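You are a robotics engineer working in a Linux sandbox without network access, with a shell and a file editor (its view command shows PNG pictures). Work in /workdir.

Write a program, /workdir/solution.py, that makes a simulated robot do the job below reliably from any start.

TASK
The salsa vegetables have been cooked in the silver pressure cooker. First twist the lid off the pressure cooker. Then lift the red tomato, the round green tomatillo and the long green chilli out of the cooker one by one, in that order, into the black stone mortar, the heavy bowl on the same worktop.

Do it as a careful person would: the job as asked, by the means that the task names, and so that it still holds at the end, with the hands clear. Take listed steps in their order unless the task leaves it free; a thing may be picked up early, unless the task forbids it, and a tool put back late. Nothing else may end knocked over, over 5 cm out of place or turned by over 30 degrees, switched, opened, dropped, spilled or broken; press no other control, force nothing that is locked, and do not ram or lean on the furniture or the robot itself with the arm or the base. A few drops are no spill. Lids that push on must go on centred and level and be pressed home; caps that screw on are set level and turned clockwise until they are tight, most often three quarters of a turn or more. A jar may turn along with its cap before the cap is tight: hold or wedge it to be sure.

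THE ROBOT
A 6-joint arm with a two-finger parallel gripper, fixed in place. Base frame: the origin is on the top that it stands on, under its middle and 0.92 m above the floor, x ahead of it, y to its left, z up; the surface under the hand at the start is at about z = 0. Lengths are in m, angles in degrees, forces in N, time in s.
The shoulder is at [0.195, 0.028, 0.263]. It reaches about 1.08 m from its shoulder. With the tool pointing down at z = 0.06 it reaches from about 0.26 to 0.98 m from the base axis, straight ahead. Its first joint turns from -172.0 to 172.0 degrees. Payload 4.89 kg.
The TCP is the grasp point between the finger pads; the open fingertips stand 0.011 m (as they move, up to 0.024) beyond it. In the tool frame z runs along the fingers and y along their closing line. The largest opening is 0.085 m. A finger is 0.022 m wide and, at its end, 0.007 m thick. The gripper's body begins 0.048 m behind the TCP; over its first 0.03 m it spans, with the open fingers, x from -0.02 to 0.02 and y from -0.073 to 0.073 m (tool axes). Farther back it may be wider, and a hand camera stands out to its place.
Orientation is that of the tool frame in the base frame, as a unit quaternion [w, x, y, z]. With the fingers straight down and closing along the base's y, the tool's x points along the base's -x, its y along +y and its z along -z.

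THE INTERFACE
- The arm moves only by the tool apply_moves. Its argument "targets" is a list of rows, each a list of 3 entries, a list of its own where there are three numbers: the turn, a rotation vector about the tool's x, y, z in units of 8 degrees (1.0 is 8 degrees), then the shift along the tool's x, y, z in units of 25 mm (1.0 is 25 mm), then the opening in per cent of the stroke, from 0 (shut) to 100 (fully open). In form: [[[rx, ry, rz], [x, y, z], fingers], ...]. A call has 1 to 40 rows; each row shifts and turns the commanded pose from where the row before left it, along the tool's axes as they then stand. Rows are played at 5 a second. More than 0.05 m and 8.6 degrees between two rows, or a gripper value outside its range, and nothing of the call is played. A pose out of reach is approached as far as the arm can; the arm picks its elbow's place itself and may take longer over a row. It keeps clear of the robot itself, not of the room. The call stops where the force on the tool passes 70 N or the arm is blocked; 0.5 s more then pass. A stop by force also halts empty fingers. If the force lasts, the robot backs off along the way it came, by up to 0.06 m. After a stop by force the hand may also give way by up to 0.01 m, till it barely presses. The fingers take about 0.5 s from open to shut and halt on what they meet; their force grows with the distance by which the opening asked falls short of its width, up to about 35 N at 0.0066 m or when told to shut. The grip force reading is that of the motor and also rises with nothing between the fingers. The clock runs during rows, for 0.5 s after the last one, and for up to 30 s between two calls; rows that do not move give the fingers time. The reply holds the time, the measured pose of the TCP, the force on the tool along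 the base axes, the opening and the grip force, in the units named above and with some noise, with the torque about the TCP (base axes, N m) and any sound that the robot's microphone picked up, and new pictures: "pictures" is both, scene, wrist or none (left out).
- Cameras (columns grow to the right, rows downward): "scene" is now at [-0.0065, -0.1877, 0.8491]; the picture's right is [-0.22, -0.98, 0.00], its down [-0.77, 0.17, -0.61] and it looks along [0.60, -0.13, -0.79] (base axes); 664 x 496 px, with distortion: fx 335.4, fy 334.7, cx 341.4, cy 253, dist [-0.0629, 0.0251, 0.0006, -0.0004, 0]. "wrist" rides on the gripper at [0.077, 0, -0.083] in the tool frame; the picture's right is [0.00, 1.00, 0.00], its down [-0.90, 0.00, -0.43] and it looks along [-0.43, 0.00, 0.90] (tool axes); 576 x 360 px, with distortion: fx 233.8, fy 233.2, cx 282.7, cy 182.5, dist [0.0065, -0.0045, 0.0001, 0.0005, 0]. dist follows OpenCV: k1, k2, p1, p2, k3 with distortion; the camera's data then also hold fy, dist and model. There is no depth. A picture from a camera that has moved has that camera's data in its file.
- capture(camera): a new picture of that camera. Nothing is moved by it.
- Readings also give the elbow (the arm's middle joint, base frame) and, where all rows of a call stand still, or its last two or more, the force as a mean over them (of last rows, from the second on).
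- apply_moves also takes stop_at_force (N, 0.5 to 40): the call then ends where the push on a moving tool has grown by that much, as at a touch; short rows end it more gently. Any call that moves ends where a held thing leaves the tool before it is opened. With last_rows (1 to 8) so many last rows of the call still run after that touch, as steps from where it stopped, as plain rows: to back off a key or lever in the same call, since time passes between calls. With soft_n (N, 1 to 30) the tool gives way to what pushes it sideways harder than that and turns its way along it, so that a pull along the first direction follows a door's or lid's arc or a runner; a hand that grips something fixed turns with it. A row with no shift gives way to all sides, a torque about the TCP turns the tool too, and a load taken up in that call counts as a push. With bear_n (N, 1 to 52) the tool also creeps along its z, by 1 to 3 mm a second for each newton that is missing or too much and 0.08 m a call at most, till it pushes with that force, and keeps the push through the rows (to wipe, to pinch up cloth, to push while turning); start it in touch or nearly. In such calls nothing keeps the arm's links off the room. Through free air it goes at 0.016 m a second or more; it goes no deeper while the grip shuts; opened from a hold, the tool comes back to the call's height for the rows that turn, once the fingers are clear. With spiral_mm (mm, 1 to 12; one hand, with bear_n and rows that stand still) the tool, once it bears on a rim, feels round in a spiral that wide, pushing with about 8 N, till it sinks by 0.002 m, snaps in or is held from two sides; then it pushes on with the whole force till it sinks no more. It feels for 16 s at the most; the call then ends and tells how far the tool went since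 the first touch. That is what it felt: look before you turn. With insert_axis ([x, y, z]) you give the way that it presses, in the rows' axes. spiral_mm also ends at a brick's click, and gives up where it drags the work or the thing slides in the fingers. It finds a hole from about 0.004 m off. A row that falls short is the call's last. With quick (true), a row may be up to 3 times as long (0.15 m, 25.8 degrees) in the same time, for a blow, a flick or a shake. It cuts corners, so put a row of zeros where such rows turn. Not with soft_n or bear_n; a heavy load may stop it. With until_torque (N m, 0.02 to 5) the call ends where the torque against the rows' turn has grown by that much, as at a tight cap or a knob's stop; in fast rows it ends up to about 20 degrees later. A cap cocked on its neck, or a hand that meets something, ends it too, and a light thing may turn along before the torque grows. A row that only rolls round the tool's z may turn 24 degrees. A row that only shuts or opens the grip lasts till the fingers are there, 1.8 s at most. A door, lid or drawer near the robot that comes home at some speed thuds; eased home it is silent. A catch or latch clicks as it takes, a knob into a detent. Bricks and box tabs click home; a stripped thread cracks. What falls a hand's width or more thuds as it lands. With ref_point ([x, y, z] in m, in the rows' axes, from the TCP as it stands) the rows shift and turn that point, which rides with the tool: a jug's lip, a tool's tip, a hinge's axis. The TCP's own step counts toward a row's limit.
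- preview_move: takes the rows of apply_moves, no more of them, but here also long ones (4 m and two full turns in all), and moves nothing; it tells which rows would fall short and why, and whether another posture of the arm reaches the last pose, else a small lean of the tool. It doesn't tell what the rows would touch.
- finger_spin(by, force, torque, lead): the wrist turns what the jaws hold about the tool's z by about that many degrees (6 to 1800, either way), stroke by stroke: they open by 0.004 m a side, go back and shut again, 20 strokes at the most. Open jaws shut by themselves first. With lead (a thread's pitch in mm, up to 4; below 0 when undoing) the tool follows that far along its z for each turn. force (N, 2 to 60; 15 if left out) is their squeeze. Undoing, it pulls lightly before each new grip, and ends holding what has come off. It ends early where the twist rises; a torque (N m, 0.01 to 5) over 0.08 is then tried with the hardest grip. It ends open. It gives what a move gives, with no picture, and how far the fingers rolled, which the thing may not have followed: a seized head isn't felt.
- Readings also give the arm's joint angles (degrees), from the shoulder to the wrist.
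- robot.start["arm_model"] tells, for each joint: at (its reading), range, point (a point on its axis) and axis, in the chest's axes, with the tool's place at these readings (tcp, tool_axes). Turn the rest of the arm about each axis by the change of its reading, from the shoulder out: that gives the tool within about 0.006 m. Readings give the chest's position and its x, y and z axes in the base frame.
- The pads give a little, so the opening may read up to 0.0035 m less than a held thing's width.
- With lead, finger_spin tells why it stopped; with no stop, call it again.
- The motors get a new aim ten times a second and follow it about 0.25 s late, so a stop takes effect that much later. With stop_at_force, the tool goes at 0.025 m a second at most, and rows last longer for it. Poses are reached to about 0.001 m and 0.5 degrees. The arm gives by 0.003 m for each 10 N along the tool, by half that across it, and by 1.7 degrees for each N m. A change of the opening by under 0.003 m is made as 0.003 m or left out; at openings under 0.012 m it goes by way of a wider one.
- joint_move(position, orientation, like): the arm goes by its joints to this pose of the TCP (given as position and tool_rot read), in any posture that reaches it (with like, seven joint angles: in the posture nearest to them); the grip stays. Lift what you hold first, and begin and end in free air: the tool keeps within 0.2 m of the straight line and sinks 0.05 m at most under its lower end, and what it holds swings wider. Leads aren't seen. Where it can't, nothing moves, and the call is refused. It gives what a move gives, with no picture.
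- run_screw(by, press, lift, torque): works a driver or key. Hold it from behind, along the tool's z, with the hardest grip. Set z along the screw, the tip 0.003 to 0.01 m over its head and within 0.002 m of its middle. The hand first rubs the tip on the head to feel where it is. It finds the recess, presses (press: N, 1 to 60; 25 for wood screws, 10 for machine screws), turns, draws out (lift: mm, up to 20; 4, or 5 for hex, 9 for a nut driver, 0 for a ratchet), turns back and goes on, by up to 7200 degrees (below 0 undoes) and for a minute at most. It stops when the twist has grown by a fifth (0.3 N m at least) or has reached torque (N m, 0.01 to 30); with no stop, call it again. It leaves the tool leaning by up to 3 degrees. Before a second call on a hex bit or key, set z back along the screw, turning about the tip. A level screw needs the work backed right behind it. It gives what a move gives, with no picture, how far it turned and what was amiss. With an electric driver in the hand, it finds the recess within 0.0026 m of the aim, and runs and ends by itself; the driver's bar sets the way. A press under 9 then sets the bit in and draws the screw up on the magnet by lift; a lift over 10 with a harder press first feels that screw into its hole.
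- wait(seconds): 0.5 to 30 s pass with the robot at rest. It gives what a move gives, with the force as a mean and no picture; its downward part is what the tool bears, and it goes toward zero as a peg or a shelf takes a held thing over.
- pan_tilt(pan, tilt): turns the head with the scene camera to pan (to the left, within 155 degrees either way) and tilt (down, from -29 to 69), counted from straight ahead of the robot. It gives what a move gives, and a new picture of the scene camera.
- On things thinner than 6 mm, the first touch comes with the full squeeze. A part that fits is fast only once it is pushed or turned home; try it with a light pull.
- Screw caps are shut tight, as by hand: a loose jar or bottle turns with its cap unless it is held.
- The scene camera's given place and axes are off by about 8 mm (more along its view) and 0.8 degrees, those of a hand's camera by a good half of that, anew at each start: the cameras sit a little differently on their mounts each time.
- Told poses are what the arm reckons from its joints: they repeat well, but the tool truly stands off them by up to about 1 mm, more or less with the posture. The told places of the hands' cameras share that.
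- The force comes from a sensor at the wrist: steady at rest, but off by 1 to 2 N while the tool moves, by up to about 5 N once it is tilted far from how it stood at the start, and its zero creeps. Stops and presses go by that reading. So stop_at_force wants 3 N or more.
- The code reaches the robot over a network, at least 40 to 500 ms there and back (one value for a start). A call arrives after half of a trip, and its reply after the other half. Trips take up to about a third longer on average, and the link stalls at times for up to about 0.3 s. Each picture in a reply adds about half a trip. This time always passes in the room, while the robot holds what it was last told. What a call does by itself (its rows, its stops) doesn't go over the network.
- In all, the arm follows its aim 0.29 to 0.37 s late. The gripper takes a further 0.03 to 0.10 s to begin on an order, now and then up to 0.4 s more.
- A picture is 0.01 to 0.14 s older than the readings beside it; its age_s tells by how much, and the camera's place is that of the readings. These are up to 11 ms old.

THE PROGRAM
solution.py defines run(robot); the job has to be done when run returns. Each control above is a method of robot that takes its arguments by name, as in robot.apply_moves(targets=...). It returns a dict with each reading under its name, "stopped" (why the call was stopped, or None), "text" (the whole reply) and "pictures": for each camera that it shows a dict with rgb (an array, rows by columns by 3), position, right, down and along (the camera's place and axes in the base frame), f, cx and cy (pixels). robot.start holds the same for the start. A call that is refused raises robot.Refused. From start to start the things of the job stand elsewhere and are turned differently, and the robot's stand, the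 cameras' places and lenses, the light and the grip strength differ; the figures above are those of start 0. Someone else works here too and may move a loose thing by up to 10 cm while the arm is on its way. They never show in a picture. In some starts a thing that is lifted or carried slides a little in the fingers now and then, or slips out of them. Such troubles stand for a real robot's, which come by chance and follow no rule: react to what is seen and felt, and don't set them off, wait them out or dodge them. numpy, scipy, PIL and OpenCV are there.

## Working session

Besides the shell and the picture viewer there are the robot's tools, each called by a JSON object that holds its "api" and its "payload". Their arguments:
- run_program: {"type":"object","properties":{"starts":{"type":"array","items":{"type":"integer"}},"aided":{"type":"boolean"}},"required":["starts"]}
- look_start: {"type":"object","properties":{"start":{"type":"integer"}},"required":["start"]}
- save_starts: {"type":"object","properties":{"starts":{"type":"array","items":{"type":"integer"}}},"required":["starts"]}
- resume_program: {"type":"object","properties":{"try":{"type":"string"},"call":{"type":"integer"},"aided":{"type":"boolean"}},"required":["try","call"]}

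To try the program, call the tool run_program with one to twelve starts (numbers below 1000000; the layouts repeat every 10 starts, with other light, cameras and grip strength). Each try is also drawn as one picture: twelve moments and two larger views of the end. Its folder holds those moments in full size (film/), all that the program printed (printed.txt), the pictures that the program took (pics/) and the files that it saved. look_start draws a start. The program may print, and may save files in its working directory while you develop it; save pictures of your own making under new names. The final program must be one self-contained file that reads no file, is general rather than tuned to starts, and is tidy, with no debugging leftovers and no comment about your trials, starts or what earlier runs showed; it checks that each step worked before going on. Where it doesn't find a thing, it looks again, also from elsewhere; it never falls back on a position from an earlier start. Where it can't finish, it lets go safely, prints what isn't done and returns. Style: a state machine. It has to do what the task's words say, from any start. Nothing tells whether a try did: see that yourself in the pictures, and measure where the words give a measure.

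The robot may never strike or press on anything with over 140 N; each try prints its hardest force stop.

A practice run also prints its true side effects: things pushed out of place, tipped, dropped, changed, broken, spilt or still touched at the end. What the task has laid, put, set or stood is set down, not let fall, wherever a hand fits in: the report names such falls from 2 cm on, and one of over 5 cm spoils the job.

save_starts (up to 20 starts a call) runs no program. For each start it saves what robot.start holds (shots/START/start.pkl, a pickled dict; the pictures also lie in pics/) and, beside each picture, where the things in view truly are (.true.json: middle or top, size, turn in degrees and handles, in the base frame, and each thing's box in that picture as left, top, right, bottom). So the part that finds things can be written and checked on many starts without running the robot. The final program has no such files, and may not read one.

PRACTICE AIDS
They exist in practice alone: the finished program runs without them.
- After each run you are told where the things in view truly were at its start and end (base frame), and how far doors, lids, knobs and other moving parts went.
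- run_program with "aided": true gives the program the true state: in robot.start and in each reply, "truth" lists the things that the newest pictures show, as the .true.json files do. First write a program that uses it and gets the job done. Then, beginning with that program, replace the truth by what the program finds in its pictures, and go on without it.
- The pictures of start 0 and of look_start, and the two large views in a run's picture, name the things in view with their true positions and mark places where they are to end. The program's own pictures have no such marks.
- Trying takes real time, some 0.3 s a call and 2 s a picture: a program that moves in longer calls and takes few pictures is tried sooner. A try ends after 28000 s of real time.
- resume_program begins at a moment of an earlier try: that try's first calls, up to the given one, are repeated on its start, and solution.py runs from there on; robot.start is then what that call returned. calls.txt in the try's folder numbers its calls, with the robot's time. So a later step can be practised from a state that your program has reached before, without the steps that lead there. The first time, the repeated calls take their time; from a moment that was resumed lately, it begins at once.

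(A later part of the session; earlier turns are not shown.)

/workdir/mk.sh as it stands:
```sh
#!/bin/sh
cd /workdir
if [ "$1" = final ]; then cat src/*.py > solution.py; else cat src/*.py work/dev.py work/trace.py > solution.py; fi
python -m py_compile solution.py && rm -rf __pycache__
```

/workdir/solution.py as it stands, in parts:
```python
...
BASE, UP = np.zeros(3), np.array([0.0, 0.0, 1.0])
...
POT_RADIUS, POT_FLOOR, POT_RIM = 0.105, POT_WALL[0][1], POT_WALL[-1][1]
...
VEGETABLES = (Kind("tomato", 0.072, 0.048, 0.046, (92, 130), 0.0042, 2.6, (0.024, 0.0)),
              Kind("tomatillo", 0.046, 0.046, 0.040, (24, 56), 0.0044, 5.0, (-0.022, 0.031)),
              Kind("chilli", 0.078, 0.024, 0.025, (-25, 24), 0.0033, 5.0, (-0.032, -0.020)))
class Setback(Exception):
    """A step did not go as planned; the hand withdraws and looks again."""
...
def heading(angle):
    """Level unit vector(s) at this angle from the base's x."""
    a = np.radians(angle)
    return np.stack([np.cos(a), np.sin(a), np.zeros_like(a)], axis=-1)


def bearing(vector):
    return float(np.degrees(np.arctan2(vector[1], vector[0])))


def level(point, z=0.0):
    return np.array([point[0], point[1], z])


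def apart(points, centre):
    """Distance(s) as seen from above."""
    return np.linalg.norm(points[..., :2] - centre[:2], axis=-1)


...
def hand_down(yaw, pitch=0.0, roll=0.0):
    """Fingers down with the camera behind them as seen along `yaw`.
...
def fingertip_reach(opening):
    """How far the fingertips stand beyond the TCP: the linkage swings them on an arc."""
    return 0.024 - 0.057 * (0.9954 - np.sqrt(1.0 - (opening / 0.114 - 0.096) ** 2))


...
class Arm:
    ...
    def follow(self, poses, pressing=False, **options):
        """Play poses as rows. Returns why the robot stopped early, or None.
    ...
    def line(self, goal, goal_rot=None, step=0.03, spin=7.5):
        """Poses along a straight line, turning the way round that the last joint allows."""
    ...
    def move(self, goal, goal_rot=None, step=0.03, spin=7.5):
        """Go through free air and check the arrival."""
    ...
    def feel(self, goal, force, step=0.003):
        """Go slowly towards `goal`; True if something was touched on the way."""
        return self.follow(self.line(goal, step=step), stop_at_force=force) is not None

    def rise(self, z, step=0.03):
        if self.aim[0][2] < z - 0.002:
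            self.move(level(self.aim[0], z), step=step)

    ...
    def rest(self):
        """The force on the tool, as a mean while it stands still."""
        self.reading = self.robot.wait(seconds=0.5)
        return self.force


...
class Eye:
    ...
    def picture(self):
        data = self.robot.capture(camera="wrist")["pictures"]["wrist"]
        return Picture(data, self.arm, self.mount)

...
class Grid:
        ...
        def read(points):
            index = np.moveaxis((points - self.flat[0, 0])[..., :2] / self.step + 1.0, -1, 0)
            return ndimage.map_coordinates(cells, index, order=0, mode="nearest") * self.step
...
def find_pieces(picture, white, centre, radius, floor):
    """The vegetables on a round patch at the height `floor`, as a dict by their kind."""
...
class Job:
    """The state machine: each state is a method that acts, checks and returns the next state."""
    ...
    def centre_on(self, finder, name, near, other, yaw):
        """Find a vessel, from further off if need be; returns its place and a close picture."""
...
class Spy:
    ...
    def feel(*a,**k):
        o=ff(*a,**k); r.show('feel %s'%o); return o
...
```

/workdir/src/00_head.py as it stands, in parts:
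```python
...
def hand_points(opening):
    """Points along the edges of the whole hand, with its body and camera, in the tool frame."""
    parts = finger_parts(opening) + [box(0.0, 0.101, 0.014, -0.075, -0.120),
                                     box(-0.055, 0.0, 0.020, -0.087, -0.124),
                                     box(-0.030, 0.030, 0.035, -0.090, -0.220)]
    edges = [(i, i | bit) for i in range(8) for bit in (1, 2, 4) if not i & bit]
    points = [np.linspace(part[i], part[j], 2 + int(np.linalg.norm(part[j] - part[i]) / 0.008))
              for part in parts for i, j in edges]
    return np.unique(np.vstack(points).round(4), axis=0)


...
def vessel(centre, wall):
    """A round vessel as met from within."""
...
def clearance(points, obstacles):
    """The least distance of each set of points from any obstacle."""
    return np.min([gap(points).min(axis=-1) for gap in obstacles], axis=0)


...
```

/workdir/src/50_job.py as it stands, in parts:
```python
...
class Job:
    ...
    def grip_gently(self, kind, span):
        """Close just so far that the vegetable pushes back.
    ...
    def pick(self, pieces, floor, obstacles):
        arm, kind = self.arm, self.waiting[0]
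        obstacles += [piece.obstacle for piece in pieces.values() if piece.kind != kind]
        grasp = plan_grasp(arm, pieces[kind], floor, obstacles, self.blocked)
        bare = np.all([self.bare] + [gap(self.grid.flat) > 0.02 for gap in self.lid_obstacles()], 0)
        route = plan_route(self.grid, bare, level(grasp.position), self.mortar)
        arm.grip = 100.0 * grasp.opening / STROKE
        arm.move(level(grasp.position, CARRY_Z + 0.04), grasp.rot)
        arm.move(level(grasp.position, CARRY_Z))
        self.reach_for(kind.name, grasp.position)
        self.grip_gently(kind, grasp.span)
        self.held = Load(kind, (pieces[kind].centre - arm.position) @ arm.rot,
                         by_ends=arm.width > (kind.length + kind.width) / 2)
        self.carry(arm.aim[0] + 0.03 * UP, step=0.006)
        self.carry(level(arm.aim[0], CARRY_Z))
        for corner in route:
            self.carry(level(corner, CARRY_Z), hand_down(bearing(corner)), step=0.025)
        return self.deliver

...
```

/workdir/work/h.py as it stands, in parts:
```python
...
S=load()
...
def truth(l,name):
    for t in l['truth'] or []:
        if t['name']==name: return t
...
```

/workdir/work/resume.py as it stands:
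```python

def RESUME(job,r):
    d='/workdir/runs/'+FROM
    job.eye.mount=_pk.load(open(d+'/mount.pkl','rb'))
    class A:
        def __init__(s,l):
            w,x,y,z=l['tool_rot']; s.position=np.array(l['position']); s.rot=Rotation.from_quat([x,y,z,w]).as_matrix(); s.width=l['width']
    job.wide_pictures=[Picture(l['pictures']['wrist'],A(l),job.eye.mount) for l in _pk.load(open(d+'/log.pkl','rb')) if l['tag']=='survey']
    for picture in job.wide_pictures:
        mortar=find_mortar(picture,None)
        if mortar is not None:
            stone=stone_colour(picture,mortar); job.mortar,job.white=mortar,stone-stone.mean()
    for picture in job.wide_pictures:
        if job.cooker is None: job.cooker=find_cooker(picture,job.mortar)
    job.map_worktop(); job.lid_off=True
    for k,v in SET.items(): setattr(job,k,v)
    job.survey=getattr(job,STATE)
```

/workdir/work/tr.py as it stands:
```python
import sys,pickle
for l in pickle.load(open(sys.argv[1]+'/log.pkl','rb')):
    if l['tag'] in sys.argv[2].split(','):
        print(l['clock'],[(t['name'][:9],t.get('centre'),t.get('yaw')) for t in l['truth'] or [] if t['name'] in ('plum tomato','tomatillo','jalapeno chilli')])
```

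```bash
cd /workdir; head -32 runs/060_start8/trace.txt | cut -c1-220; sed -n 24,60p runs/058_start8/trace.txt | cut -c1-200
```

```text
> fetch 225.0
     #1 apply rows 26 g 85.0  232.4 [0.5603, -0.5122, 0.3507] [0.9, -0.3, -0.6] 0.085 0.1  
     #2 apply rows 2 g 85.0  233.8 [0.5603, -0.5123, 0.3527] [0.5, 0.0, -0.6] 0.085 0.1  
    plan_grasp ('tomato', [0.4653, -0.52, 0.029], 128, [0.4722, -0.5139, 0.0299], [[-26.0, 24.0, 0.0], -140.0], 0.085, 0.0064)
     #4 apply rows 20 g 85.0  240.8 [0.4721, -0.5141, 0.3003] [0.8, -0.6, -0.1] 0.085 0.0  
     #5 apply rows 3 g 85.0  242.4 [0.4724, -0.5144, 0.2596] [0.2, -0.9, 0.2] 0.085 0.0  
     #6 apply rows 40 g 85.0 {'stop_at_force': 6.0} 251.4 [0.4721, -0.5153, 0.0636] [0.2, -1.4, 0.5] 0.085 0.0  
     #7 apply rows 4 g 85.0 {'stop_at_force': 6.0} 253.2 [0.4726, -0.514, 0.0429] [0.6, -1.0, 0.0] 0.085 0.0  
   feel False 253.2 [0.4726, -0.514, 0.0429] [0.6, -1.0, 0.0] 0.085 0.0
     #8 apply rows 7 g 85.0 {'stop_at_force': 4.0} 255.6 [0.4723, -0.514, 0.0308] [0.8, -0.7, 0.3] 0.085 0.0  
   feel False 255.6 [0.4723, -0.514, 0.0308] [0.8, -0.7, 0.3] 0.085 0.0
     #9 apply rows 2 g 67.8  257.1 [0.4724, -0.514, 0.031] [0.8, -0.7, 1.2] 0.069 2.5  
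     #10 apply rows 2 g 74.8  258.7 [0.4725, -0.514, 0.0301] [0.4, -1.0, 0.4] 0.0753 0.0  
     #11 apply rows 2 g 66.8  260.3 [0.4725, -0.514, 0.03] [0.2, -0.9, 0.2] 0.0671 0.3  
     #12 apply rows 2 g 72.4  261.9 [0.4724, -0.5141, 0.03] [0.1, -0.7, 0.2] 0.0733 0.1  
     #13 apply rows 2 g 64.4  263.7 [0.4726, -0.5138, 0.0304] [0.6, -0.8, -0.2] 0.0651 0.2 stopped in row 2: the held thing left the too 
     #14 apply rows 2 g 70.0  265.2 [0.4726, -0.5138, 0.0304] [0.6, -0.8, 0.0] 0.0706 0.1  
     #15 apply rows 2 g 62.0  266.8 [0.4728, -0.5137, 0.0306] [1.0, 0.3, 1.1] 0.064 3.8  
   grip None 266.8 [0.4728, -0.5137, 0.0306] [1.0, 0.3, 1.1] 0.064 3.8
     #16 apply rows 5 g 62.0  268.8 [0.4723, -0.5137, 0.06] [0.1, -1.0, -1.3] 0.064 3.4  
     #17 apply rows 10 g 62.0  271.8 [0.4727, -0.5137, 0.2598] [0.4, -0.6, -1.1] 0.064 4.1  
     #18 apply rows 22 g 62.0  277.1 [0.3702, -0.4336, 0.2598] [0.5, -0.9, -0.6] 0.064 3.9  
     #19 apply rows 22 g 62.0  279.2 [0.4363, -0.302, 0.2594] [0.1, -0.3, -0.1] 0.0624 0.1 stopped in row 7: the held thing left the too 
     #20 wait  {'seconds': 0.5} 280.5 [0.4364, -0.3018, 0.2593] [0.2, -0.6, 0.4] 0.0624 0.1  
     #21 apply rows 2 g 58.8  281.9 [0.4364, -0.3018, 0.2593] [0.0, -0.5, 0.2] 0.0593 0.0  
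     #22 apply rows 2 g 55.6  283.2 [0.4364, -0.3018, 0.2593] [0.1, -0.5, 0.1] 0.0554 0.1  
> withdraw 283.2
> check_mortar 283.2
     #23 apply rows 4 g 55.6  285.0 [0.4364, -0.3013, 0.3297] [-0.1, -1.1, -0.1] 0.0554 0.2  
     #24 apply rows 21 g 85.0  290.2 [0.8422, 0.1345, 0.3581] [-0.1, -0.6, -0.1] 0.085 0.0  
     #26 apply rows 8 g 85.0  293.4 [0.8444, 0.1731, 0.3527] [0.4, -0.9, -0.5] 0.085 0.0  
> fetch 293.4
     #20 apply rows 40 g 85.0 {'stop_at_force': 6.0} 293.5 [0.4767, -0.5183, 0.0607] [0.6, -1.2, -0.1] 0.085 0.1  
     #21 apply rows 4 g 85.0 {'stop_at_force': 6.0} 296.2 [0.4759, -0.518, 0.0607] [0.3, -1.3, -0.8] 0.085 0.1 stopped in row 4: the arm was blocked (forear 
   feel True 296.2 [0.4759, -0.518, 0.0607] [0.3, -1.3, -0.8] 0.085 0.1
> withdraw 296.2
     #22 apply rows 15 g 85.0  300.1 [0.4762, -0.5177, 0.2601] [0.5, -0.6, 0.0] 0.085 0.0  
> check_mortar 300.1
     #23 apply rows 4 g 85.0  301.9 [0.4764, -0.5178, 0.3309] [0.2, -1.0, -0.5] 0.085 0.1  
     #24 apply rows 26 g 85.0  308.0 [0.841, 0.1353, 0.3579] [0.2, -0.5, -0.2] 0.085 0.2  
     #26 apply rows 8 g 85.0  311.2 [0.8445, 0.1725, 0.3531] [0.4, -1.2, 0.3] 0.085 0.1  
> fetch 311.2
     #28 apply rows 26 g 85.0  318.0 [0.5622, -0.5112, 0.353] [0.9, -0.5, 0.0] 0.085 0.1  
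    plan_grasp ('tomato', [0.4659, -0.5215, 0.029], 128, [0.4727, -0.5153, 0.0299], [[-27.0, 23.0, 0.0], -140.0], 0.085, 0.0062)
     #30 apply rows 20 g 85.0  324.2 [0.4731, -0.5159, 0.3006] [1.2, -1.3, -0.1] 0.085 0.0  
     #31 apply rows 3 g 85.0  325.9 [0.4734, -0.516, 0.2601] [0.2, -0.5, 0.4] 0.085 0.0  
     #32 apply rows 40 g 85.0 {'stop_at_force': 6.0} 334.8 [0.4731, -0.5166, 0.0644] [0.4, -1.3, 0.2] 0.085 0.0  
     #33 apply rows 4 g 85.0 {'stop_at_force': 6.0} 336.7 [0.4733, -0.5155, 0.042] [0.2, -0.8, 0.0] 0.085 0.0  
   feel False 336.7 [0.4733, -0.5155, 0.042] [0.2, -0.8, 0.0] 0.085 0.0
     #34 apply rows 7 g 85.0 {'stop_at_force': 4.0} 339.1 [0.4732, -0.5154, 0.0301] [0.6, -1.1, -0.1] 0.085 0.0  
   feel False 339.1 [0.4732, -0.5154, 0.0301] [0.6, -1.1, -0.1] 0.085 0.0
     #35 apply rows 2 g 67.8  340.7 [0.4733, -0.5153, 0.0305] [1.1, -0.6, 1.4] 0.0694 3.1  
   grip None 340.7 [0.4733, -0.5153, 0.0305] [1.1, -0.6, 1.4] 0.0694 3.1
     #36 apply rows 5 g 67.8  342.7 [0.4738, -0.516, 0.0598] [0.5, -0.5, -2.0] 0.0694 2.3  
     #37 apply rows 11 g 67.8  345.9 [0.4741, -0.5156, 0.2595] [0.4, -1.3, -1.8] 0.0694 2.7  
     #38 apply rows 21 g 67.8  351.1 [0.3733, -0.4331, 0.26] [0.2, -1.0, -1.2] 0.0694 2.1  
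     #39 apply rows 22 g 67.8  356.5 [0.6104, 0.0467, 0.2591] [-0.1, -0.8, -1.2] 0.0694 3.1  
> deliver 356.5
     #40 apply rows 1 g 67.8  357.6 [0.6103, 0.0463, 0.2591] [-0.1, -1.0, -1.0] 0.0694 2.2  
     #41 apply rows 12 g 67.8  361.0 [0.8198, 0.1307, 0.2586] [-0.5, -0.9, -0.8] 0.0694 3.1  
    plan_set_down ([0.02, 0.0, 0.077], -1, [])
     #43 apply rows 3 g 67.8  363.2 [0.8266, 0.1284, 0.2088] [0.4, -1.0, -0.3] 0.0694 2.7  
     #44 apply rows 17 g 67.8 {'stop_at_force': 5.0} 367.6 [0.8268, 0.1283, 0.1276] [0.4, -0.3, -0.8] 0.0694 2.6  
   feel False 367.6 [0.8268, 0.1283, 0.1276] [0.4, -0.3, -0.8] 0.0694 2.6
     #45 apply rows 33 g 67.8 {'stop_at_force': 3.0} 374.2 [0.8262, 0.1281, 0.0729] [-0.1, -0.3, -0.4] 0.0694 2.3 stopped in row 29: the force on the tool chan 
   feel True 374.2 [0.8262, 0.1281, 0.0729] [-0.1, -0.3, -0.4] 0.0694 2.3
     #46 apply rows 2 g 79.4  375.9 [0.8262, 0.1282, 0.0736] [-0.5, 0.1, 0.4] 0.08 0.1  
     #47 apply rows 8 g 79.4  378.5 [0.8266, 0.1279, 0.1236] [0.0, -0.4, -0.3] 0.08 0.0  
> check_mortar 378.5
```

```bash
cd /workdir; python - <<'E'
p='src/50_job.py'; s=open(p).read()
s=s.replace('''        self.grip_gently(kind, grasp.span)
''','''        self.grip_gently(kind, grasp.span)
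        if kind.width + 0.004 < arm.width < kind.length - 0.0055:
            raise Setback(f"the {kind.name} sits askew in the fingers")
''')
s=s.replace("by_ends=arm.width > (kind.length + kind.width) / 2)","by_ends=arm.width > kind.width + 0.004)")
open(p,'w').write(s)
E
grep -h "grip None" runs/04[89]*/trace.txt runs/055*/trace.txt | awk '{print $(NF-1)}' | sort | uniq -c | tr '\n' ' '; ./mk.sh; (cat work/resume.py; echo "FROM='055_start8'; STATE='fetch'; SET={}") >> solution.py
```

```text
      4 0.022       1 0.0222       1 0.0223       4 0.0224       1 0.0225       1 0.0226       1 0.0229       1 0.0237       1 0.0248       1 0.0252       1 0.0382       1 0.0416       4 0.0428       1 0.0431       5 0.0432       1 0.0433       1 0.0435       1 0.0436       1 0.0437       1 0.0439       1 0.0443       1 0.0449       2 0.046       1 0.0664       1 0.0667       2 0.0684       2 0.0686       3 0.0688       2 0.0689       1 0.0691       1 0.0696       1 0.0697 
```

{"api": "resume_program", "payload": {"try": "055_start8", "call": 96, "aided": true}}

```text
start 8: the program ran to its end; ended at 1139 s after 263 calls; force stops 0; side effects: plum tomato was dropped, not set down; picture: runs/061_start8/film.png
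truly, at the start (base frame, m): pressure cooker middle [0.569, -0.527, 0.075], turned 45.0 degrees; lava stone mortar middle [0.806, 0.127, 0.05], turned 45.0 degrees; stone pestle middle [0.665, 0.17, 0.052], turned 45.0 degrees
truly, at the end (base frame, m): pressure cooker middle [0.57, -0.528, 0.075], turned 44.0 degrees; jalapeno chilli middle [0.573, -0.53, 0.019], turned 31.0 degrees; pressure cooker lid middle [0.677, -0.242, 0.028], turned 74.0 degrees; paper towel roll middle [0.945, -0.433, 0.143], turned 45.0 degrees
truly, parts that move: tortilla press lid turns from 0 (shut) to 112 (open) degrees: 112 at the start, 112 to 112 on the way, 112 at the end
Setback in 'fetch': the hand met something on its way to the tomato.
Setback in 'fetch': the hand met something on its way to the tomato.
Setback in 'fetch': the load slipped out of the fingers.
Setback in 'fetch': the hand met something on its way to the chilli.
Setback in 'fetch': the hand met something on its way to the chilli.
Setback in 'fetch': the hand met something on its way to the chilli.
Stopped, because the step 'fetch' keeps failing. Not done: put the chilli into the mortar.
```

```bash
cd /workdir; grep -v "#" runs/061_start8/trace.txt | cut -c1-220; grep "bear_n\|blocked" runs/061_start8/trace.txt; python work/tr.py runs/061_start8 fetch
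```

```text
> fetch 225.0
    plan_grasp ('tomato', [0.4652, -0.5199, 0.029], 129, [0.4715, -0.5145, 0.028], [[-28.0, 29.0, 0.0], 40.0], 0.085, 0.0054)
   feel False 252.6 [0.4719, -0.5142, 0.0422] [0.8, -0.5, 0.0] 0.085 0.0
   feel True 256.0 [0.4736, -0.5164, 0.0486] [0.0, -0.9, -0.4] 0.085 0.0
> withdraw 256.0
> check_mortar 260.2
> fetch 272.8
    plan_grasp ('tomato', [0.469, -0.5242, 0.029], 134, [0.4748, -0.5183, 0.028], [[-30.0, 26.0, 0.0], -135.0], 0.085, 0.0063)
   feel False 300.3 [0.4752, -0.5189, 0.0444] [0.5, -0.9, 0.4] 0.085 0.1
   feel True 301.7 [0.4768, -0.5207, 0.0449] [0.4, -1.0, 0.2] 0.085 0.1
> withdraw 301.7
> check_mortar 305.9
> fetch 318.8
    plan_grasp ('tomato', [0.466, -0.5212, 0.029], 126, [0.4726, -0.5155, 0.0301], [[-23.0, 20.0, 0.0], -142.0], 0.085, 0.0048)
   feel False 346.0 [0.4726, -0.5155, 0.042] [0.1, -1.2, -0.4] 0.085 0.0
   feel False 348.1 [0.4729, -0.5155, 0.0305] [0.6, -0.8, 0.0] 0.085 0.0
   grip None 349.7 [0.4731, -0.5153, 0.0308] [0.8, -0.4, 1.0] 0.0694 3.0
> withdraw 362.6
> check_mortar 362.6
> fetch 373.8
> search_worktop 383.8
    plan_grasp ('tomato', [0.2717, -0.199, 0.023], 130, [0.2758, -0.1967, 0.0333], [[-12.0, 22.0, 0.0], -49.0], 0.0652, 0.0055)
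   feel False 440.4 [0.2761, -0.1968, 0.0453] [0.5, -0.5, 0.7] 0.0651 0.1
   feel False 442.7 [0.2751, -0.1967, 0.033] [0.3, -0.4, 0.3] 0.0651 0.1
   grip None 444.9 [0.2754, -0.1967, 0.0334] [0.5, -0.8, -0.3] 0.048 10.5
> deliver 455.3
    plan_set_down ([0.02, 0.005, 0.081], 9, [])
   feel False 466.5 [0.8275, 0.1339, 0.1304] [-0.2, 0.2, -0.2] 0.0472 8.3
   feel True 473.2 [0.8274, 0.134, 0.0789] [0.0, -0.1, 1.5] 0.0472 8.2
> check_mortar 477.3
> fetch 481.4
    plan_grasp ('tomatillo', [0.5514, -0.4814, 0.026], 78, [0.5514, -0.4814, 0.0335], [[0.0, -0.0, 0.0], -27.0], 0.0629, 0.008)
   feel False 506.1 [0.5514, -0.4822, 0.0448] [-0.2, -0.3, 0.5] 0.0632 0.0
   feel False 508.5 [0.5517, -0.4824, 0.034] [0.0, -0.1, 1.0] 0.0632 0.0
   grip None 516.0 [0.5507, -0.4824, 0.0337] [0.3, -0.3, 2.4] 0.0425 5.0
> deliver 528.7
    plan_set_down ([-0.03, 0.025, 0.09], -51, ['tomato'])
   feel False 542.1 [0.7772, 0.1524, 0.1252] [0.0, 0.1, 0.6] 0.0417 3.0
   feel True 548.8 [0.7777, 0.1521, 0.0717] [0.0, -0.4, 0.1] 0.0413 2.4
> check_mortar 554.2
> fetch 560.0
    plan_drag ('chilli', [0.5712, -0.5315, 0.0185], -138, 0.0786, [0.5637, -0.5231, 0.0522], [[-21.0, -19.0, 0.0], 132.0])
   feel False 587.5 [0.5633, -0.5236, 0.0666] [0.2, -0.5, 1.2] 0.0 24.8
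   feel True 590.9 [0.5624, -0.5226, 0.0563] [-0.5, -0.4, 1.7] 0.0 24.1
> fetch 601.0
    plan_drag ('chilli', [0.5718, -0.5315, 0.0185], -139, 0.0788, [0.5642, -0.5231, 0.0522], [[-21.0, -19.0, 0.0], 132.0])
   feel False 629.7 [0.5645, -0.5235, 0.065] [-1.0, -0.2, 1.3] 0.0 23.0
   feel True 632.6 [0.5645, -0.5235, 0.057] [-0.4, -0.5, 1.7] 0.0 23.1
> fetch 642.5
    plan_drag ('chilli', [0.5705, -0.5322, 0.0185], -139, 0.0785, [0.5631, -0.5236, 0.0522], [[-21.0, -18.0, 0.0], 131.0])
   feel False 672.5 [0.5635, -0.5235, 0.0657] [-0.3, 0.0, 1.6] 0.0 24.1
   feel True 675.7 [0.5637, -0.5228, 0.0566] [-0.3, -0.4, 1.4] 0.0 24.3
> fetch 685.8
    plan_grasp ('chilli', [0.571, -0.5317, 0.0185], -140, [0.555, -0.5233, 0.0389], [[-19.0, -37.0, 0.0], -177.0], 0.046225, -0.0014)
   feel True 709.8 [0.554, -0.5231, 0.1514] [-1.4, 0.5, 1.4] 0.0464 0.0
> withdraw 709.8
> check_mortar 712.7
> fetch 726.6
    plan_drag ('chilli', [0.5727, -0.5304, 0.0185], -138, 0.0787, [0.565, -0.5222, 0.0522], [[-20.0, -19.0, 0.0], 133.0])
   feel False 752.8 [0.5643, -0.5223, 0.066] [-0.5, 0.1, 1.0] 0.0 22.2
   feel True 756.2 [0.5642, -0.5218, 0.0561] [-0.2, 0.3, 2.0] 0.0 22.8
> fetch 766.3
    plan_drag ('chilli', [0.5705, -0.5322, 0.0185], -140, 0.0785, [0.563, -0.5238, 0.0522], [[-21.0, -19.0, 0.0], 132.0])
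   feel False 794.8 [0.5628, -0.5229, 0.0656] [-0.6, 0.0, 1.3] 0.0 23.3
   feel True 797.9 [0.5627, -0.5228, 0.056] [-0.4, -0.2, 1.5] 0.0 22.4
> fetch 808.0
    plan_drag ('chilli', [0.5712, -0.5319, 0.0185], -139, 0.0789, [0.5637, -0.5235, 0.0522], [[-21.0, -19.0, 0.0], 132.0])
   feel False 838.0 [0.5643, -0.5225, 0.0657] [-0.6, -0.2, 0.8] 0.0 24.3
   feel True 841.3 [0.5639, -0.5222, 0.0564] [-0.2, -0.4, 1.0] 0.0 24.8
> fetch 851.2
    plan_grasp ('chilli', [0.5714, -0.5315, 0.0185], -139, [0.5655, -0.5144, 0.0389], [[-39.0, -14.0, 0.0], 79.0], 0.046225, -0.0023)
   feel True 874.4 [0.5658, -0.5143, 0.1552] [0.0, -0.4, 1.2] 0.0464 0.0
> withdraw 874.4
> check_mortar 877.0
> fetch 889.3
    plan_drag ('chilli', [0.5704, -0.5322, 0.0185], -139, 0.0793, [0.563, -0.5237, 0.0522], [[-21.0, -18.0, 0.0], 131.0])
   feel False 917.3 [0.563, -0.5244, 0.0665] [-0.6, -0.2, 1.4] 0.0 24.4
   feel True 921.0 [0.5621, -0.5231, 0.0559] [-0.5, -0.2, 2.1] 0.0 24.0
> fetch 931.1
    plan_drag ('chilli', [0.5719, -0.532, 0.0185], -138, 0.0791, [0.5644, -0.5236, 0.0522], [[-21.0, -19.0, 0.0], 132.0])
   feel False 959.7 [0.5651, -0.5236, 0.0652] [-0.4, -0.3, 0.9] 0.0 23.8
   feel True 962.9 [0.5653, -0.5229, 0.0572] [-0.3, 0.2, 0.6] 0.0 24.3
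> fetch 972.9
    plan_drag ('chilli', [0.5714, -0.5324, 0.0185], -139, 0.0795, [0.5639, -0.524, 0.0522], [[-21.0, -19.0, 0.0], 132.0])
   feel False 1001.7 [0.5639, -0.5236, 0.0663] [-0.3, 0.1, 1.2] 0.0 24.3
   feel True 1005.1 [0.5636, -0.5236, 0.0568] [-0.1, -0.1, 1.7] 0.0 23.5
> fetch 1015.2
    plan_grasp ('chilli', [0.5721, -0.532, 0.0185], -137, [0.5658, -0.5139, 0.0402], [[-25.0, -18.0, 0.0], 77.0], 0.046225, -0.0028)
   feel True 1038.5 [0.5654, -0.5151, 0.1565] [-1.6, -0.3, 0.9] 0.046 0.0
> withdraw 1038.5
> check_mortar 1041.0
> fetch 1053.5
    plan_drag ('chilli', [0.5712, -0.5323, 0.0185], -139, 0.0791, [0.5638, -0.5238, 0.0522], [[-21.0, -18.0, 0.0], 131.0])
   feel False 1080.0 [0.5646, -0.5231, 0.0646] [-0.9, -0.3, 1.3] 0.0 23.2
   feel True 1083.0 [0.5638, -0.5233, 0.0566] [-0.9, -0.2, 1.1] 0.0 23.4
> fetch 1092.9
    plan_drag ('chilli', [0.5716, -0.532, 0.0185], -139, 0.0793, [0.5642, -0.5235, 0.0522], [[-21.0, -19.0, 0.0], 132.0])
   feel False 1121.6 [0.5633, -0.5235, 0.0665] [-0.4, -0.3, 1.1] 0.0 21.9
   feel True 1124.8 [0.5642, -0.5235, 0.0571] [-1.0, -0.2, 1.5] 0.0 21.5
     #8 apply rows 8 g 85.0 {'stop_at_force': 4.0} 256.0 [0.4736, -0.5164, 0.0486] [0.0, -0.9, -0.4] 0.085 0.0 stopped in row 8: the arm was blocked (forear 
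     #23 apply rows 9 g 85.0 {'stop_at_force': 4.0} 301.7 [0.4768, -0.5207, 0.0449] [0.4, -1.0, 0.2] 0.085 0.1 stopped in row 4: the arm was blocked (forear 
     #131 apply rows 25 g 0.0 {'bear_n': 3.0} 596.8 [0.5434, -0.5018, 0.042] [-0.6, -0.5, 1.1] 0.0 24.3  
     #140 apply rows 24 g 0.0 {'bear_n': 3.0} 638.3 [0.5453, -0.5023, 0.0426] [-0.4, -0.5, 1.3] 0.0 23.2  
     #150 apply rows 25 g 0.0 {'bear_n': 3.0} 681.6 [0.5444, -0.5012, 0.0416] [-0.3, -0.2, 1.5] 0.0 24.1  
     #171 apply rows 25 g 0.0 {'bear_n': 3.0} 762.2 [0.5448, -0.5013, 0.0399] [0.0, -0.6, 0.3] 0.0 22.5  
     #180 apply rows 25 g 0.0 {'bear_n': 3.0} 803.9 [0.5432, -0.5008, 0.0417] [-0.9, -0.4, 0.8] 0.0 22.0  
     #190 apply rows 24 g 0.0 {'bear_n': 3.0} 847.1 [0.5449, -0.5012, 0.042] [-0.2, 0.1, 1.4] 0.0 23.9  
     #212 apply rows 25 g 0.0 {'bear_n': 3.0} 926.9 [0.5432, -0.5017, 0.0414] [-0.5, -0.5, 1.2] 0.0 24.4  
     #221 apply rows 25 g 0.0 {'bear_n': 3.0} 968.8 [0.5458, -0.502, 0.0426] [-0.5, -0.4, 0.9] 0.0 24.6  
     #230 apply rows 25 g 0.0 {'bear_n': 3.0} 1011.0 [0.5448, -0.5025, 0.0418] [-0.4, -0.5, 1.4] 0.0 24.1  
     #251 apply rows 24 g 0.0 {'bear_n': 3.0} 1088.8 [0.5462, -0.5021, 0.0431] [-0.5, -0.8, 1.4] 0.0 23.3  
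     #260 apply rows 25 g 0.0 {'bear_n': 3.0} 1130.8 [0.5451, -0.5019, 0.0432] [0.1, -0.4, 0.8] 0.0 21.4  
233.7 [('plum toma', [0.466, -0.518, 0.03], -42.0), ('tomatillo', [0.566, -0.478, 0.027], 39.0), ('jalapeno ', [0.571, -0.529, 0.019], 30.0)]
281.0 [('plum toma', [0.47, -0.523, 0.029], -45.0), ('tomatillo', [0.566, -0.478, 0.027], 39.0), ('jalapeno ', [0.571, -0.529, 0.019], 30.0)]
327.0 [('plum toma', [0.466, -0.519, 0.029], -46.0), ('tomatillo', [0.551, -0.482, 0.026], 32.0), ('jalapeno ', [0.572, -0.53, 0.019], 30.0)]
380.6 [('tomatillo', [0.551, -0.482, 0.026], 32.0), ('jalapeno ', [0.572, -0.53, 0.019], 30.0)]
383.8 [('tomatillo', [0.551, -0.482, 0.026], 32.0), ('jalapeno ', [0.572, -0.53, 0.019], 30.0)]
489.5 [('tomatillo', [0.551, -0.482, 0.026], 32.0), ('jalapeno ', [0.572, -0.53, 0.019], 30.0)]
568.0 [('tomatillo', [0.777, 0.153, 0.064], 16.0), ('jalapeno ', [0.572, -0.53, 0.019], 30.0)]
610.1 [('tomatillo', [0.777, 0.153, 0.064], 16.0), ('jalapeno ', [0.572, -0.53, 0.019], 30.0)]
653.0 [('tomatillo', [0.777, 0.153, 0.064], 16.0), ('jalapeno ', [0.572, -0.53, 0.019], 30.0)]
694.9 [('tomatillo', [0.777, 0.153, 0.064], 16.0), ('jalapeno ', [0.572, -0.53, 0.019], 30.0)]
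733.4 [('tomatillo', [0.777, 0.153, 0.064], 16.0), ('jalapeno ', [0.572, -0.53, 0.019], 30.0)]
775.3 [('tomatillo', [0.777, 0.153, 0.064], 16.0), ('jalapeno ', [0.572, -0.53, 0.019], 30.0)]
817.1 [('tomatillo', [0.777, 0.153, 0.064], 16.0), ('jalapeno ', [0.572, -0.53, 0.019], 30.0)]
860.3 [('tomatillo', [0.777, 0.153, 0.064], 16.0), ('jalapeno ', [0.573, -0.53, 0.019], 30.0)]
897.7 [('tomatillo', [0.777, 0.153, 0.064], 16.0), ('jalapeno ', [0.573, -0.53, 0.019], 30.0)]
940.2 [('tomatillo', [0.777, 0.153, 0.064], 16.0), ('jalapeno ', [0.573, -0.53, 0.019], 30.0)]
982.2 [('tomatillo', [0.777, 0.153, 0.064], 16.0), ('jalapeno ', [0.573, -0.53, 0.019], 31.0)]
1024.5 [('tomatillo', [0.777, 0.153, 0.064], 16.0), ('jalapeno ', [0.573, -0.53, 0.019], 31.0)]
1060.4 [('tomatillo', [0.777, 0.153, 0.064], 16.0), ('jalapeno ', [0.573, -0.53, 0.019], 31.0)]
1102.0 [('tomatillo', [0.777, 0.153, 0.064], 16.0), ('jalapeno ', [0.573, -0.53, 0.019], 31.0)]
```

```bash
cd /workdir; cat > work/e17.py <<'E'
def exp(job):
    arm=job.arm; r=job.robot; kind=VEGETABLES[2]
    zero=[0,0]
    def see(tag,pic=False):
        arm.rest(); f=arm.force; m=np.array(arm.reading['moment'])
        if tag=='above': zero[:]=f,m
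        r.tag='exp'
        if pic: job.eye.picture()
        t=r.truth['jalapeno chilli']
        tip=arm.position+fingertip_reach(arm.width)*arm.rot[:,2]
        print(tag,'tip r %.4f z %.4f'%(apart(tip,job.cooker),tip[2]),'F',((f-zero[0])@arm.rot).round(1),'M',((m-zero[1])@arm.rot).round(3),'chilli r %.4f'%apart(np.array(t['centre']),job.cooker),t['centre'],t['yaw'])
    job.cooker,picture=job.centre_on(find_open_pot,'pot',job.cooker,job.mortar,bearing(job.cooker))
    piece=find_pieces(picture,job.white,job.cooker,0.1,POT_FLOOR)[kind]
    b0=bearing(piece.centre-job.cooker)
    for b,pitch in ((b0+160,22),(b0+160,28),(b0,28),(b0,34)):
        print('---',b,pitch)
        rot=hand_down(b+180,pitch); top=job.cooker+0.079*heading(b)+0.031*UP; position=top-0.024*rot[:,2]
        arm.grip=0.; arm.move(level(position,0.3),rot); arm.feel(position+0.012*UP,6.,step=0.005); see('above')
        print(arm.feel(position-0.018*UP,3.,step=0.001)); see('touch')
        arm.follow([(arm.aim[0]-0.002*UP,arm.aim[1])],pressing=True); see('press',True)
        arm.rise(0.3)
Job.exp=exp
E
./mk.sh; (cat work/resume.py work/e17.py; echo "FROM='055_start8'; STATE='exp'; SET={}") >> solution.py
```

```text
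(no output)
```

{"api": "resume_program", "payload": {"try": "055_start8", "call": 96, "aided": true}}

```text
start 8: the program ran to its end; ended at 347 s after 43 calls; force stops 0; side effects: plum tomato was dropped, not set down; picture: runs/062_start8/film.png
truly, at the start (base frame, m): pressure cooker middle [0.569, -0.527, 0.075], turned 45.0 degrees; lava stone mortar middle [0.806, 0.127, 0.05], turned 45.0 degrees; stone pestle middle [0.665, 0.17, 0.052], turned 45.0 degrees
truly, at the end (base frame, m): pressure cooker middle [0.568, -0.527, 0.075], turned 44.0 degrees; plum tomato middle [0.462, -0.511, 0.029], turned -45.0 degrees; tomatillo middle [0.566, -0.478, 0.027], turned 39.0 degrees; jalapeno chilli middle [0.571, -0.529, 0.019], turned 30.0 degrees; pressure cooker lid middle [0.677, -0.242, 0.028], turned 74.0 degrees; paper towel roll middle [0.945, -0.433, 0.143], turned 45.0 degrees
truly, parts that move: tortilla press lid turns from 0 (shut) to 112 (open) degrees: 112 at the start, 112 to 112 on the way, 112 at the end
--- 111.81034941281959 22
above tip r 0.0775 z 0.0441 F [0. 0. 0.] M [0. 0. 0.] chilli r 0.0789 [0.571, -0.529, 0.019] 30.0
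True
touch tip r 0.0763 z 0.0178 F [0.2 0.5 0.4] M [ 0.061 -0.009  0.003] chilli r 0.0789 [0.571, -0.529, 0.019] 30.0
press tip r 0.0763 z 0.0178 F [ 4.1 -0.2 -4.1] M [ 0.019 -0.015 -0.003] chilli r 0.0789 [0.571, -0.529, 0.019] 30.0
--- 111.81034941281959 28
above tip r 0.0786 z 0.0452 F [0. 0. 0.] M [0. 0. 0.] chilli r 0.0789 [0.571, -0.529, 0.019] 30.0
True
touch tip r 0.0803 z 0.0158 F [ 0.6  0.4 -0.3] M [ 0.07  -0.063 -0.009] chilli r 0.0789 [0.571, -0.529, 0.019] 30.0
press tip r 0.0801 z 0.0158 F [ 4.8  0.5 -4.6] M [ 0.03  -0.126 -0.041] chilli r 0.0789 [0.571, -0.529, 0.019] 30.0
--- -48.18965058718042 28
above tip r 0.0789 z 0.0443 F [0. 0. 0.] M [0. 0. 0.] chilli r 0.0789 [0.571, -0.529, 0.019] 30.0
True
touch tip r 0.0776 z 0.0347 F [-0.3  0.1 -0.7] M [ 0.036 -0.031  0.019] chilli r 0.0789 [0.571, -0.529, 0.019] 30.0
press tip r 0.0776 z 0.0343 F [ 1.  -0.1 -3.2] M [0.019 0.006 0.01 ] chilli r 0.0789 [0.571, -0.529, 0.018] 30.0
--- -48.18965058718042 34
above tip r 0.0790 z 0.0421 F [0. 0. 0.] M [0. 0. 0.] chilli r 0.0789 [0.571, -0.529, 0.019] 30.0
True
touch tip r 0.0787 z 0.0367 F [-0.4 -0.3 -0.2] M [0.019 0.034 0.013] chilli r 0.0789 [0.571, -0.529, 0.019] 30.0
press tip r 0.0787 z 0.0362 F [ 0.9 -0.4 -2.9] M [-0.02   0.064  0.023] chilli r 0.0789 [0.571, -0.529, 0.018] 30.0
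Done: the lid is off and the tomato, tomatillo and chilli are in the mortar.
```

```bash
cd /workdir; sed -i 's/box(0.0, 0.101, 0.014, -0.075, -0.120)/box(0.0, 0.099, 0.014, -0.082, -0.120)/' src/00_head.py; cat > work/e17.py <<'E'
def exp(job):
    arm=job.arm; r=job.robot
    zero=[0,0]
    def see(tag,kind,pic=True):
        f=arm.force
        if tag=='above': zero[0]=f
        r.tag='exp'
        if pic: job.eye.picture()
        t=r.truth[{'chilli':'jalapeno chilli','tomato':'plum tomato'}[kind.name]]
        tip=arm.position+fingertip_reach(arm.width)*arm.rot[:,2]
        print(tag,'tip r %.4f z %.4f'%(apart(tip,job.cooker),tip[2]),'F',((f-zero[0])).round(1),'r %.4f'%apart(np.array(t['centre']),job.cooker),t['centre'],t['yaw'])
    job.cooker,picture=job.centre_on(find_open_pot,'pot',job.cooker,job.mortar,bearing(job.cooker))
    pieces=find_pieces(picture,job.white,job.cooker,0.1,POT_FLOOR)
    for kind in (VEGETABLES[2],VEGETABLES[0]):
        b=bearing(pieces[kind].centre-job.cooker)
        rot=hand_down(b+180,22); top=job.cooker+0.082*heading(b)+(POT_FLOOR+kind.height+0.004)*UP; position=top-0.024*rot[:,2]
        arm.grip=0.; arm.move(level(position,0.3),rot); arm.feel(position+0.008*UP,6.,step=0.005); see('above',kind)
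        print(arm.feel(arm.aim[0]+0.012*heading(b),3.,step=0.001)); see('wall',kind)
        arm.move(arm.aim[0]-0.001*heading(b))
        print(arm.feel(arm.aim[0]-0.022*UP,3.,step=0.001)); see('touch',kind)
        arm.follow([(arm.aim[0]-0.002*UP,arm.aim[1])],pressing=True); see('press',kind)
        for i in range(5):
            arm.follow(arm.line(arm.aim[0]-0.007*heading(b),step=0.002),pressing=True); see('drag',kind)
        arm.rise(0.09,step=0.01); see('up',kind); arm.rise(0.3); see('up',kind)
Job.exp=exp
E
./mk.sh; (cat work/resume.py work/e17.py; echo "FROM='055_start8'; STATE='exp'; SET={}") >> solution.py
```

```text
(no output)
```

{"api": "resume_program", "payload": {"try": "055_start8", "call": 96, "aided": true}}

```text
start 8: the program ran to its end; ended at 329 s after 55 calls; force stops 0; side effects: plum tomato was dropped, not set down; picture: runs/063_start8/film.png
truly, at the start (base frame, m): pressure cooker middle [0.569, -0.527, 0.075], turned 45.0 degrees; lava stone mortar middle [0.806, 0.127, 0.05], turned 45.0 degrees; stone pestle middle [0.665, 0.17, 0.052], turned 45.0 degrees
truly, at the end (base frame, m): pressure cooker middle [0.568, -0.527, 0.075], turned 44.0 degrees; plum tomato middle [0.483, -0.499, 0.029], turned -60.0 degrees; tomatillo middle [0.566, -0.477, 0.027], turned 39.0 degrees; jalapeno chilli middle [0.571, -0.529, 0.019], turned 30.0 degrees; pressure cooker lid middle [0.677, -0.242, 0.028], turned 74.0 degrees
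truly, parts that move: tortilla press lid turns from 0 (shut) to 112 (open) degrees: 112 at the start, 112 to 112 on the way, 112 at the end
above tip r 0.0807 z 0.0438 F [0. 0. 0.] r 0.0786 [0.571, -0.529, 0.019] 30.0
True
wall tip r 0.0828 z 0.0438 F [-0.4  0.2 -0.6] r 0.0786 [0.571, -0.529, 0.019] 30.0
True
touch tip r 0.0815 z 0.0352 F [ 0.1 -0.3 -0.4] r 0.0786 [0.571, -0.529, 0.019] 30.0
press tip r 0.0815 z 0.0348 F [-0.9  0.   2.4] r 0.0786 [0.571, -0.529, 0.018] 30.0
drag tip r 0.0741 z 0.0341 F [ 0.2 -0.7  1.8] r 0.0750 [0.569, -0.526, 0.02] 30.0
drag tip r 0.0676 z 0.0335 F [ 0.1 -1.5 -0.6] r 0.0786 [0.571, -0.529, 0.019] 30.0
drag tip r 0.0608 z 0.0336 F [ 0.3 -0.8 -0.9] r 0.0786 [0.571, -0.529, 0.019] 30.0
drag tip r 0.0537 z 0.0339 F [ 0.6 -0.7 -0.5] r 0.0786 [0.571, -0.529, 0.019] 30.0
drag tip r 0.0463 z 0.0340 F [ 0.3 -1.6 -0.4] r 0.0786 [0.571, -0.529, 0.019] 30.0
up tip r 0.0462 z 0.0687 F [-0.3 -0.8 -1.1] r 0.0786 [0.571, -0.529, 0.019] 30.0
up tip r 0.0475 z 0.2791 F [ 0.4 -1.2 -0.8] r 0.0786 [0.571, -0.529, 0.019] 30.0
above tip r 0.0807 z 0.0636 F [0. 0. 0.] r 0.0709 [0.47, -0.523, 0.029] -45.0
True
wall tip r 0.0886 z 0.0635 F [ 0.7 -0.4 -1.2] r 0.0709 [0.47, -0.523, 0.029] -45.0
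True
touch tip r 0.0874 z 0.0546 F [-0.3 -0.3  0.4] r 0.0709 [0.47, -0.523, 0.029] -45.0
press tip r 0.0871 z 0.0536 F [-0.1  0.4  2.3] r 0.0709 [0.47, -0.523, 0.029] -45.0
drag tip r 0.0800 z 0.0545 F [ 0.5 -1.6  2.6] r 0.0667 [0.473, -0.52, 0.028] -48.0
drag tip r 0.0734 z 0.0545 F [ 0.6 -1.7  4.1] r 0.0638 [0.475, -0.518, 0.028] -50.0
drag tip r 0.0668 z 0.0545 F [-0.3 -1.4  2.1] r 0.0610 [0.477, -0.516, 0.028] -53.0
drag tip r 0.0590 z 0.0544 F [ 0.5 -1.   1.8] r 0.0568 [0.48, -0.513, 0.029] -55.0
drag tip r 0.0528 z 0.0539 F [ 0.2 -0.9 -0.3] r 0.0533 [0.483, -0.511, 0.03] -57.0
up tip r 0.0528 z 0.0686 F [-0.3 -0.6 -0.8] r 0.0449 [0.483, -0.499, 0.029] -60.0
up tip r 0.0524 z 0.2788 F [ 0.1 -0.3 -1.1] r 0.0449 [0.483, -0.499, 0.029] -60.0
Done: the lid is off and the tomato, tomatillo and chilli are in the mortar.
```

```bash
cd /workdir; cat > work/t27.py <<'E'
import sys; sys.path.insert(0,'work')
from h import *
ob=[S.vessel(np.zeros(3),S.POT_WALL)]
for o in (0.03,0.036,0.056):
  for pitch in (0,5,10,15,20,30):
    out=[]
    for roll in (24,27,30,33,36):
      for skew in (0,):
        rot=S.hand_down(90+skew,pitch,roll); P=S.hand_points(o)@rot.T
        z=0.007-P[:,2].min()
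        rs=np.arange(0.09,0,-0.0005); c=S.clearance(np.array([[r,0,z] for r in rs])[:,None]+P,ob)
        if c.max()<0: out.append('none'); continue
        r=rs[np.argmax(c>=0)]; rin=rs[len(rs)-1-np.argmax(c[::-1]>=0)]
        e=np.array([r,0,z])+np.array([[s,-o/2,S.fingertip_reach(o)] for s in (-0.011,0.011)])@rot.T
        out.append('%d: r%.0f/%.0f z%.0f/%.0f free%.0f |'%(roll,*(1e3*np.hypot(e[:,0],e[:,1])),*(1e3*e[:,2]),1e3*(r-rin)))
    print(o,pitch,*out)
E
python work/t27.py
```

```text
0.03 0 none none none none none
0.03 5 24: r84/85 z22/24 free45 | 27: r89/89 z24/26 free41 | 30: r91/92 z25/27 free37 | 33: r92/92 z27/29 free31 | 36: r93/93 z29/31 free26 |
0.03 10 24: r85/85 z22/26 free57 | 27: r89/90 z24/27 free56 | 30: r91/92 z25/29 free47 | 33: r92/92 z27/31 free37 | 36: r93/93 z28/32 free27 |
0.03 15 24: r82/83 z22/27 free49 | 27: r88/89 z23/29 free44 | 30: r92/92 z25/31 free37 | 33: r92/92 z26/32 free26 | 36: r93/93 z28/34 free16 |
0.03 20 24: r79/80 z21/29 free33 | 27: r84/85 z23/30 free27 | 30: r90/91 z24/32 free21 | 33: r92/93 z26/33 free12 | 36: r93/93 z27/35 free1 |
0.03 30 none none none none none
0.036 0 none none none none none
0.036 5 24: r87/87 z24/26 free45 | 27: r90/91 z26/28 free40 | 30: r92/92 z28/30 free35 | 33: r92/92 z30/32 free29 | 36: r93/93 z32/34 free24 |
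0.036 10 24: r87/87 z24/28 free57 | 27: r90/90 z26/30 free54 | 30: r91/92 z28/32 free45 | 33: r92/92 z30/34 free35 | 36: r92/93 z32/36 free25 |
0.036 15 24: r85/86 z24/30 free49 | 27: r89/89 z26/32 free42 | 30: r91/92 z28/33 free34 | 33: r92/92 z30/35 free29 | 36: r92/93 z31/37 free19 |
0.036 20 24: r82/83 z23/31 free33 | 27: r88/89 z25/33 free28 | 30: r90/91 z27/35 free19 | 33: r92/93 z29/37 free16 | 36: r92/93 z31/38 free5 |
0.036 30 none none none none none
0.056 0 none none none none none
0.056 5 24: r88/88 z33/34 free38 | 27: r90/91 z35/37 free33 | 30: r92/92 z38/40 free28 | 33: r92/92 z41/43 free23 | 36: r93/93 z44/46 free18 |
0.056 10 24: r87/87 z32/36 free52 | 27: r89/90 z35/39 free46 | 30: r91/91 z38/42 free38 | 33: r92/92 z41/45 free33 | 36: r93/93 z43/47 free24 |
0.056 15 24: r86/86 z32/37 free42 | 27: r88/89 z35/40 free34 | 30: r91/91 z37/43 free32 | 33: r92/92 z40/46 free22 | 36: r92/92 z43/48 free12 |
0.056 20 24: r84/85 z31/39 free28 | 27: r87/88 z34/41 free20 | 30: r90/90 z37/44 free18 | 33: r92/92 z39/47 free9 | none
0.056 30 none none none none none
```

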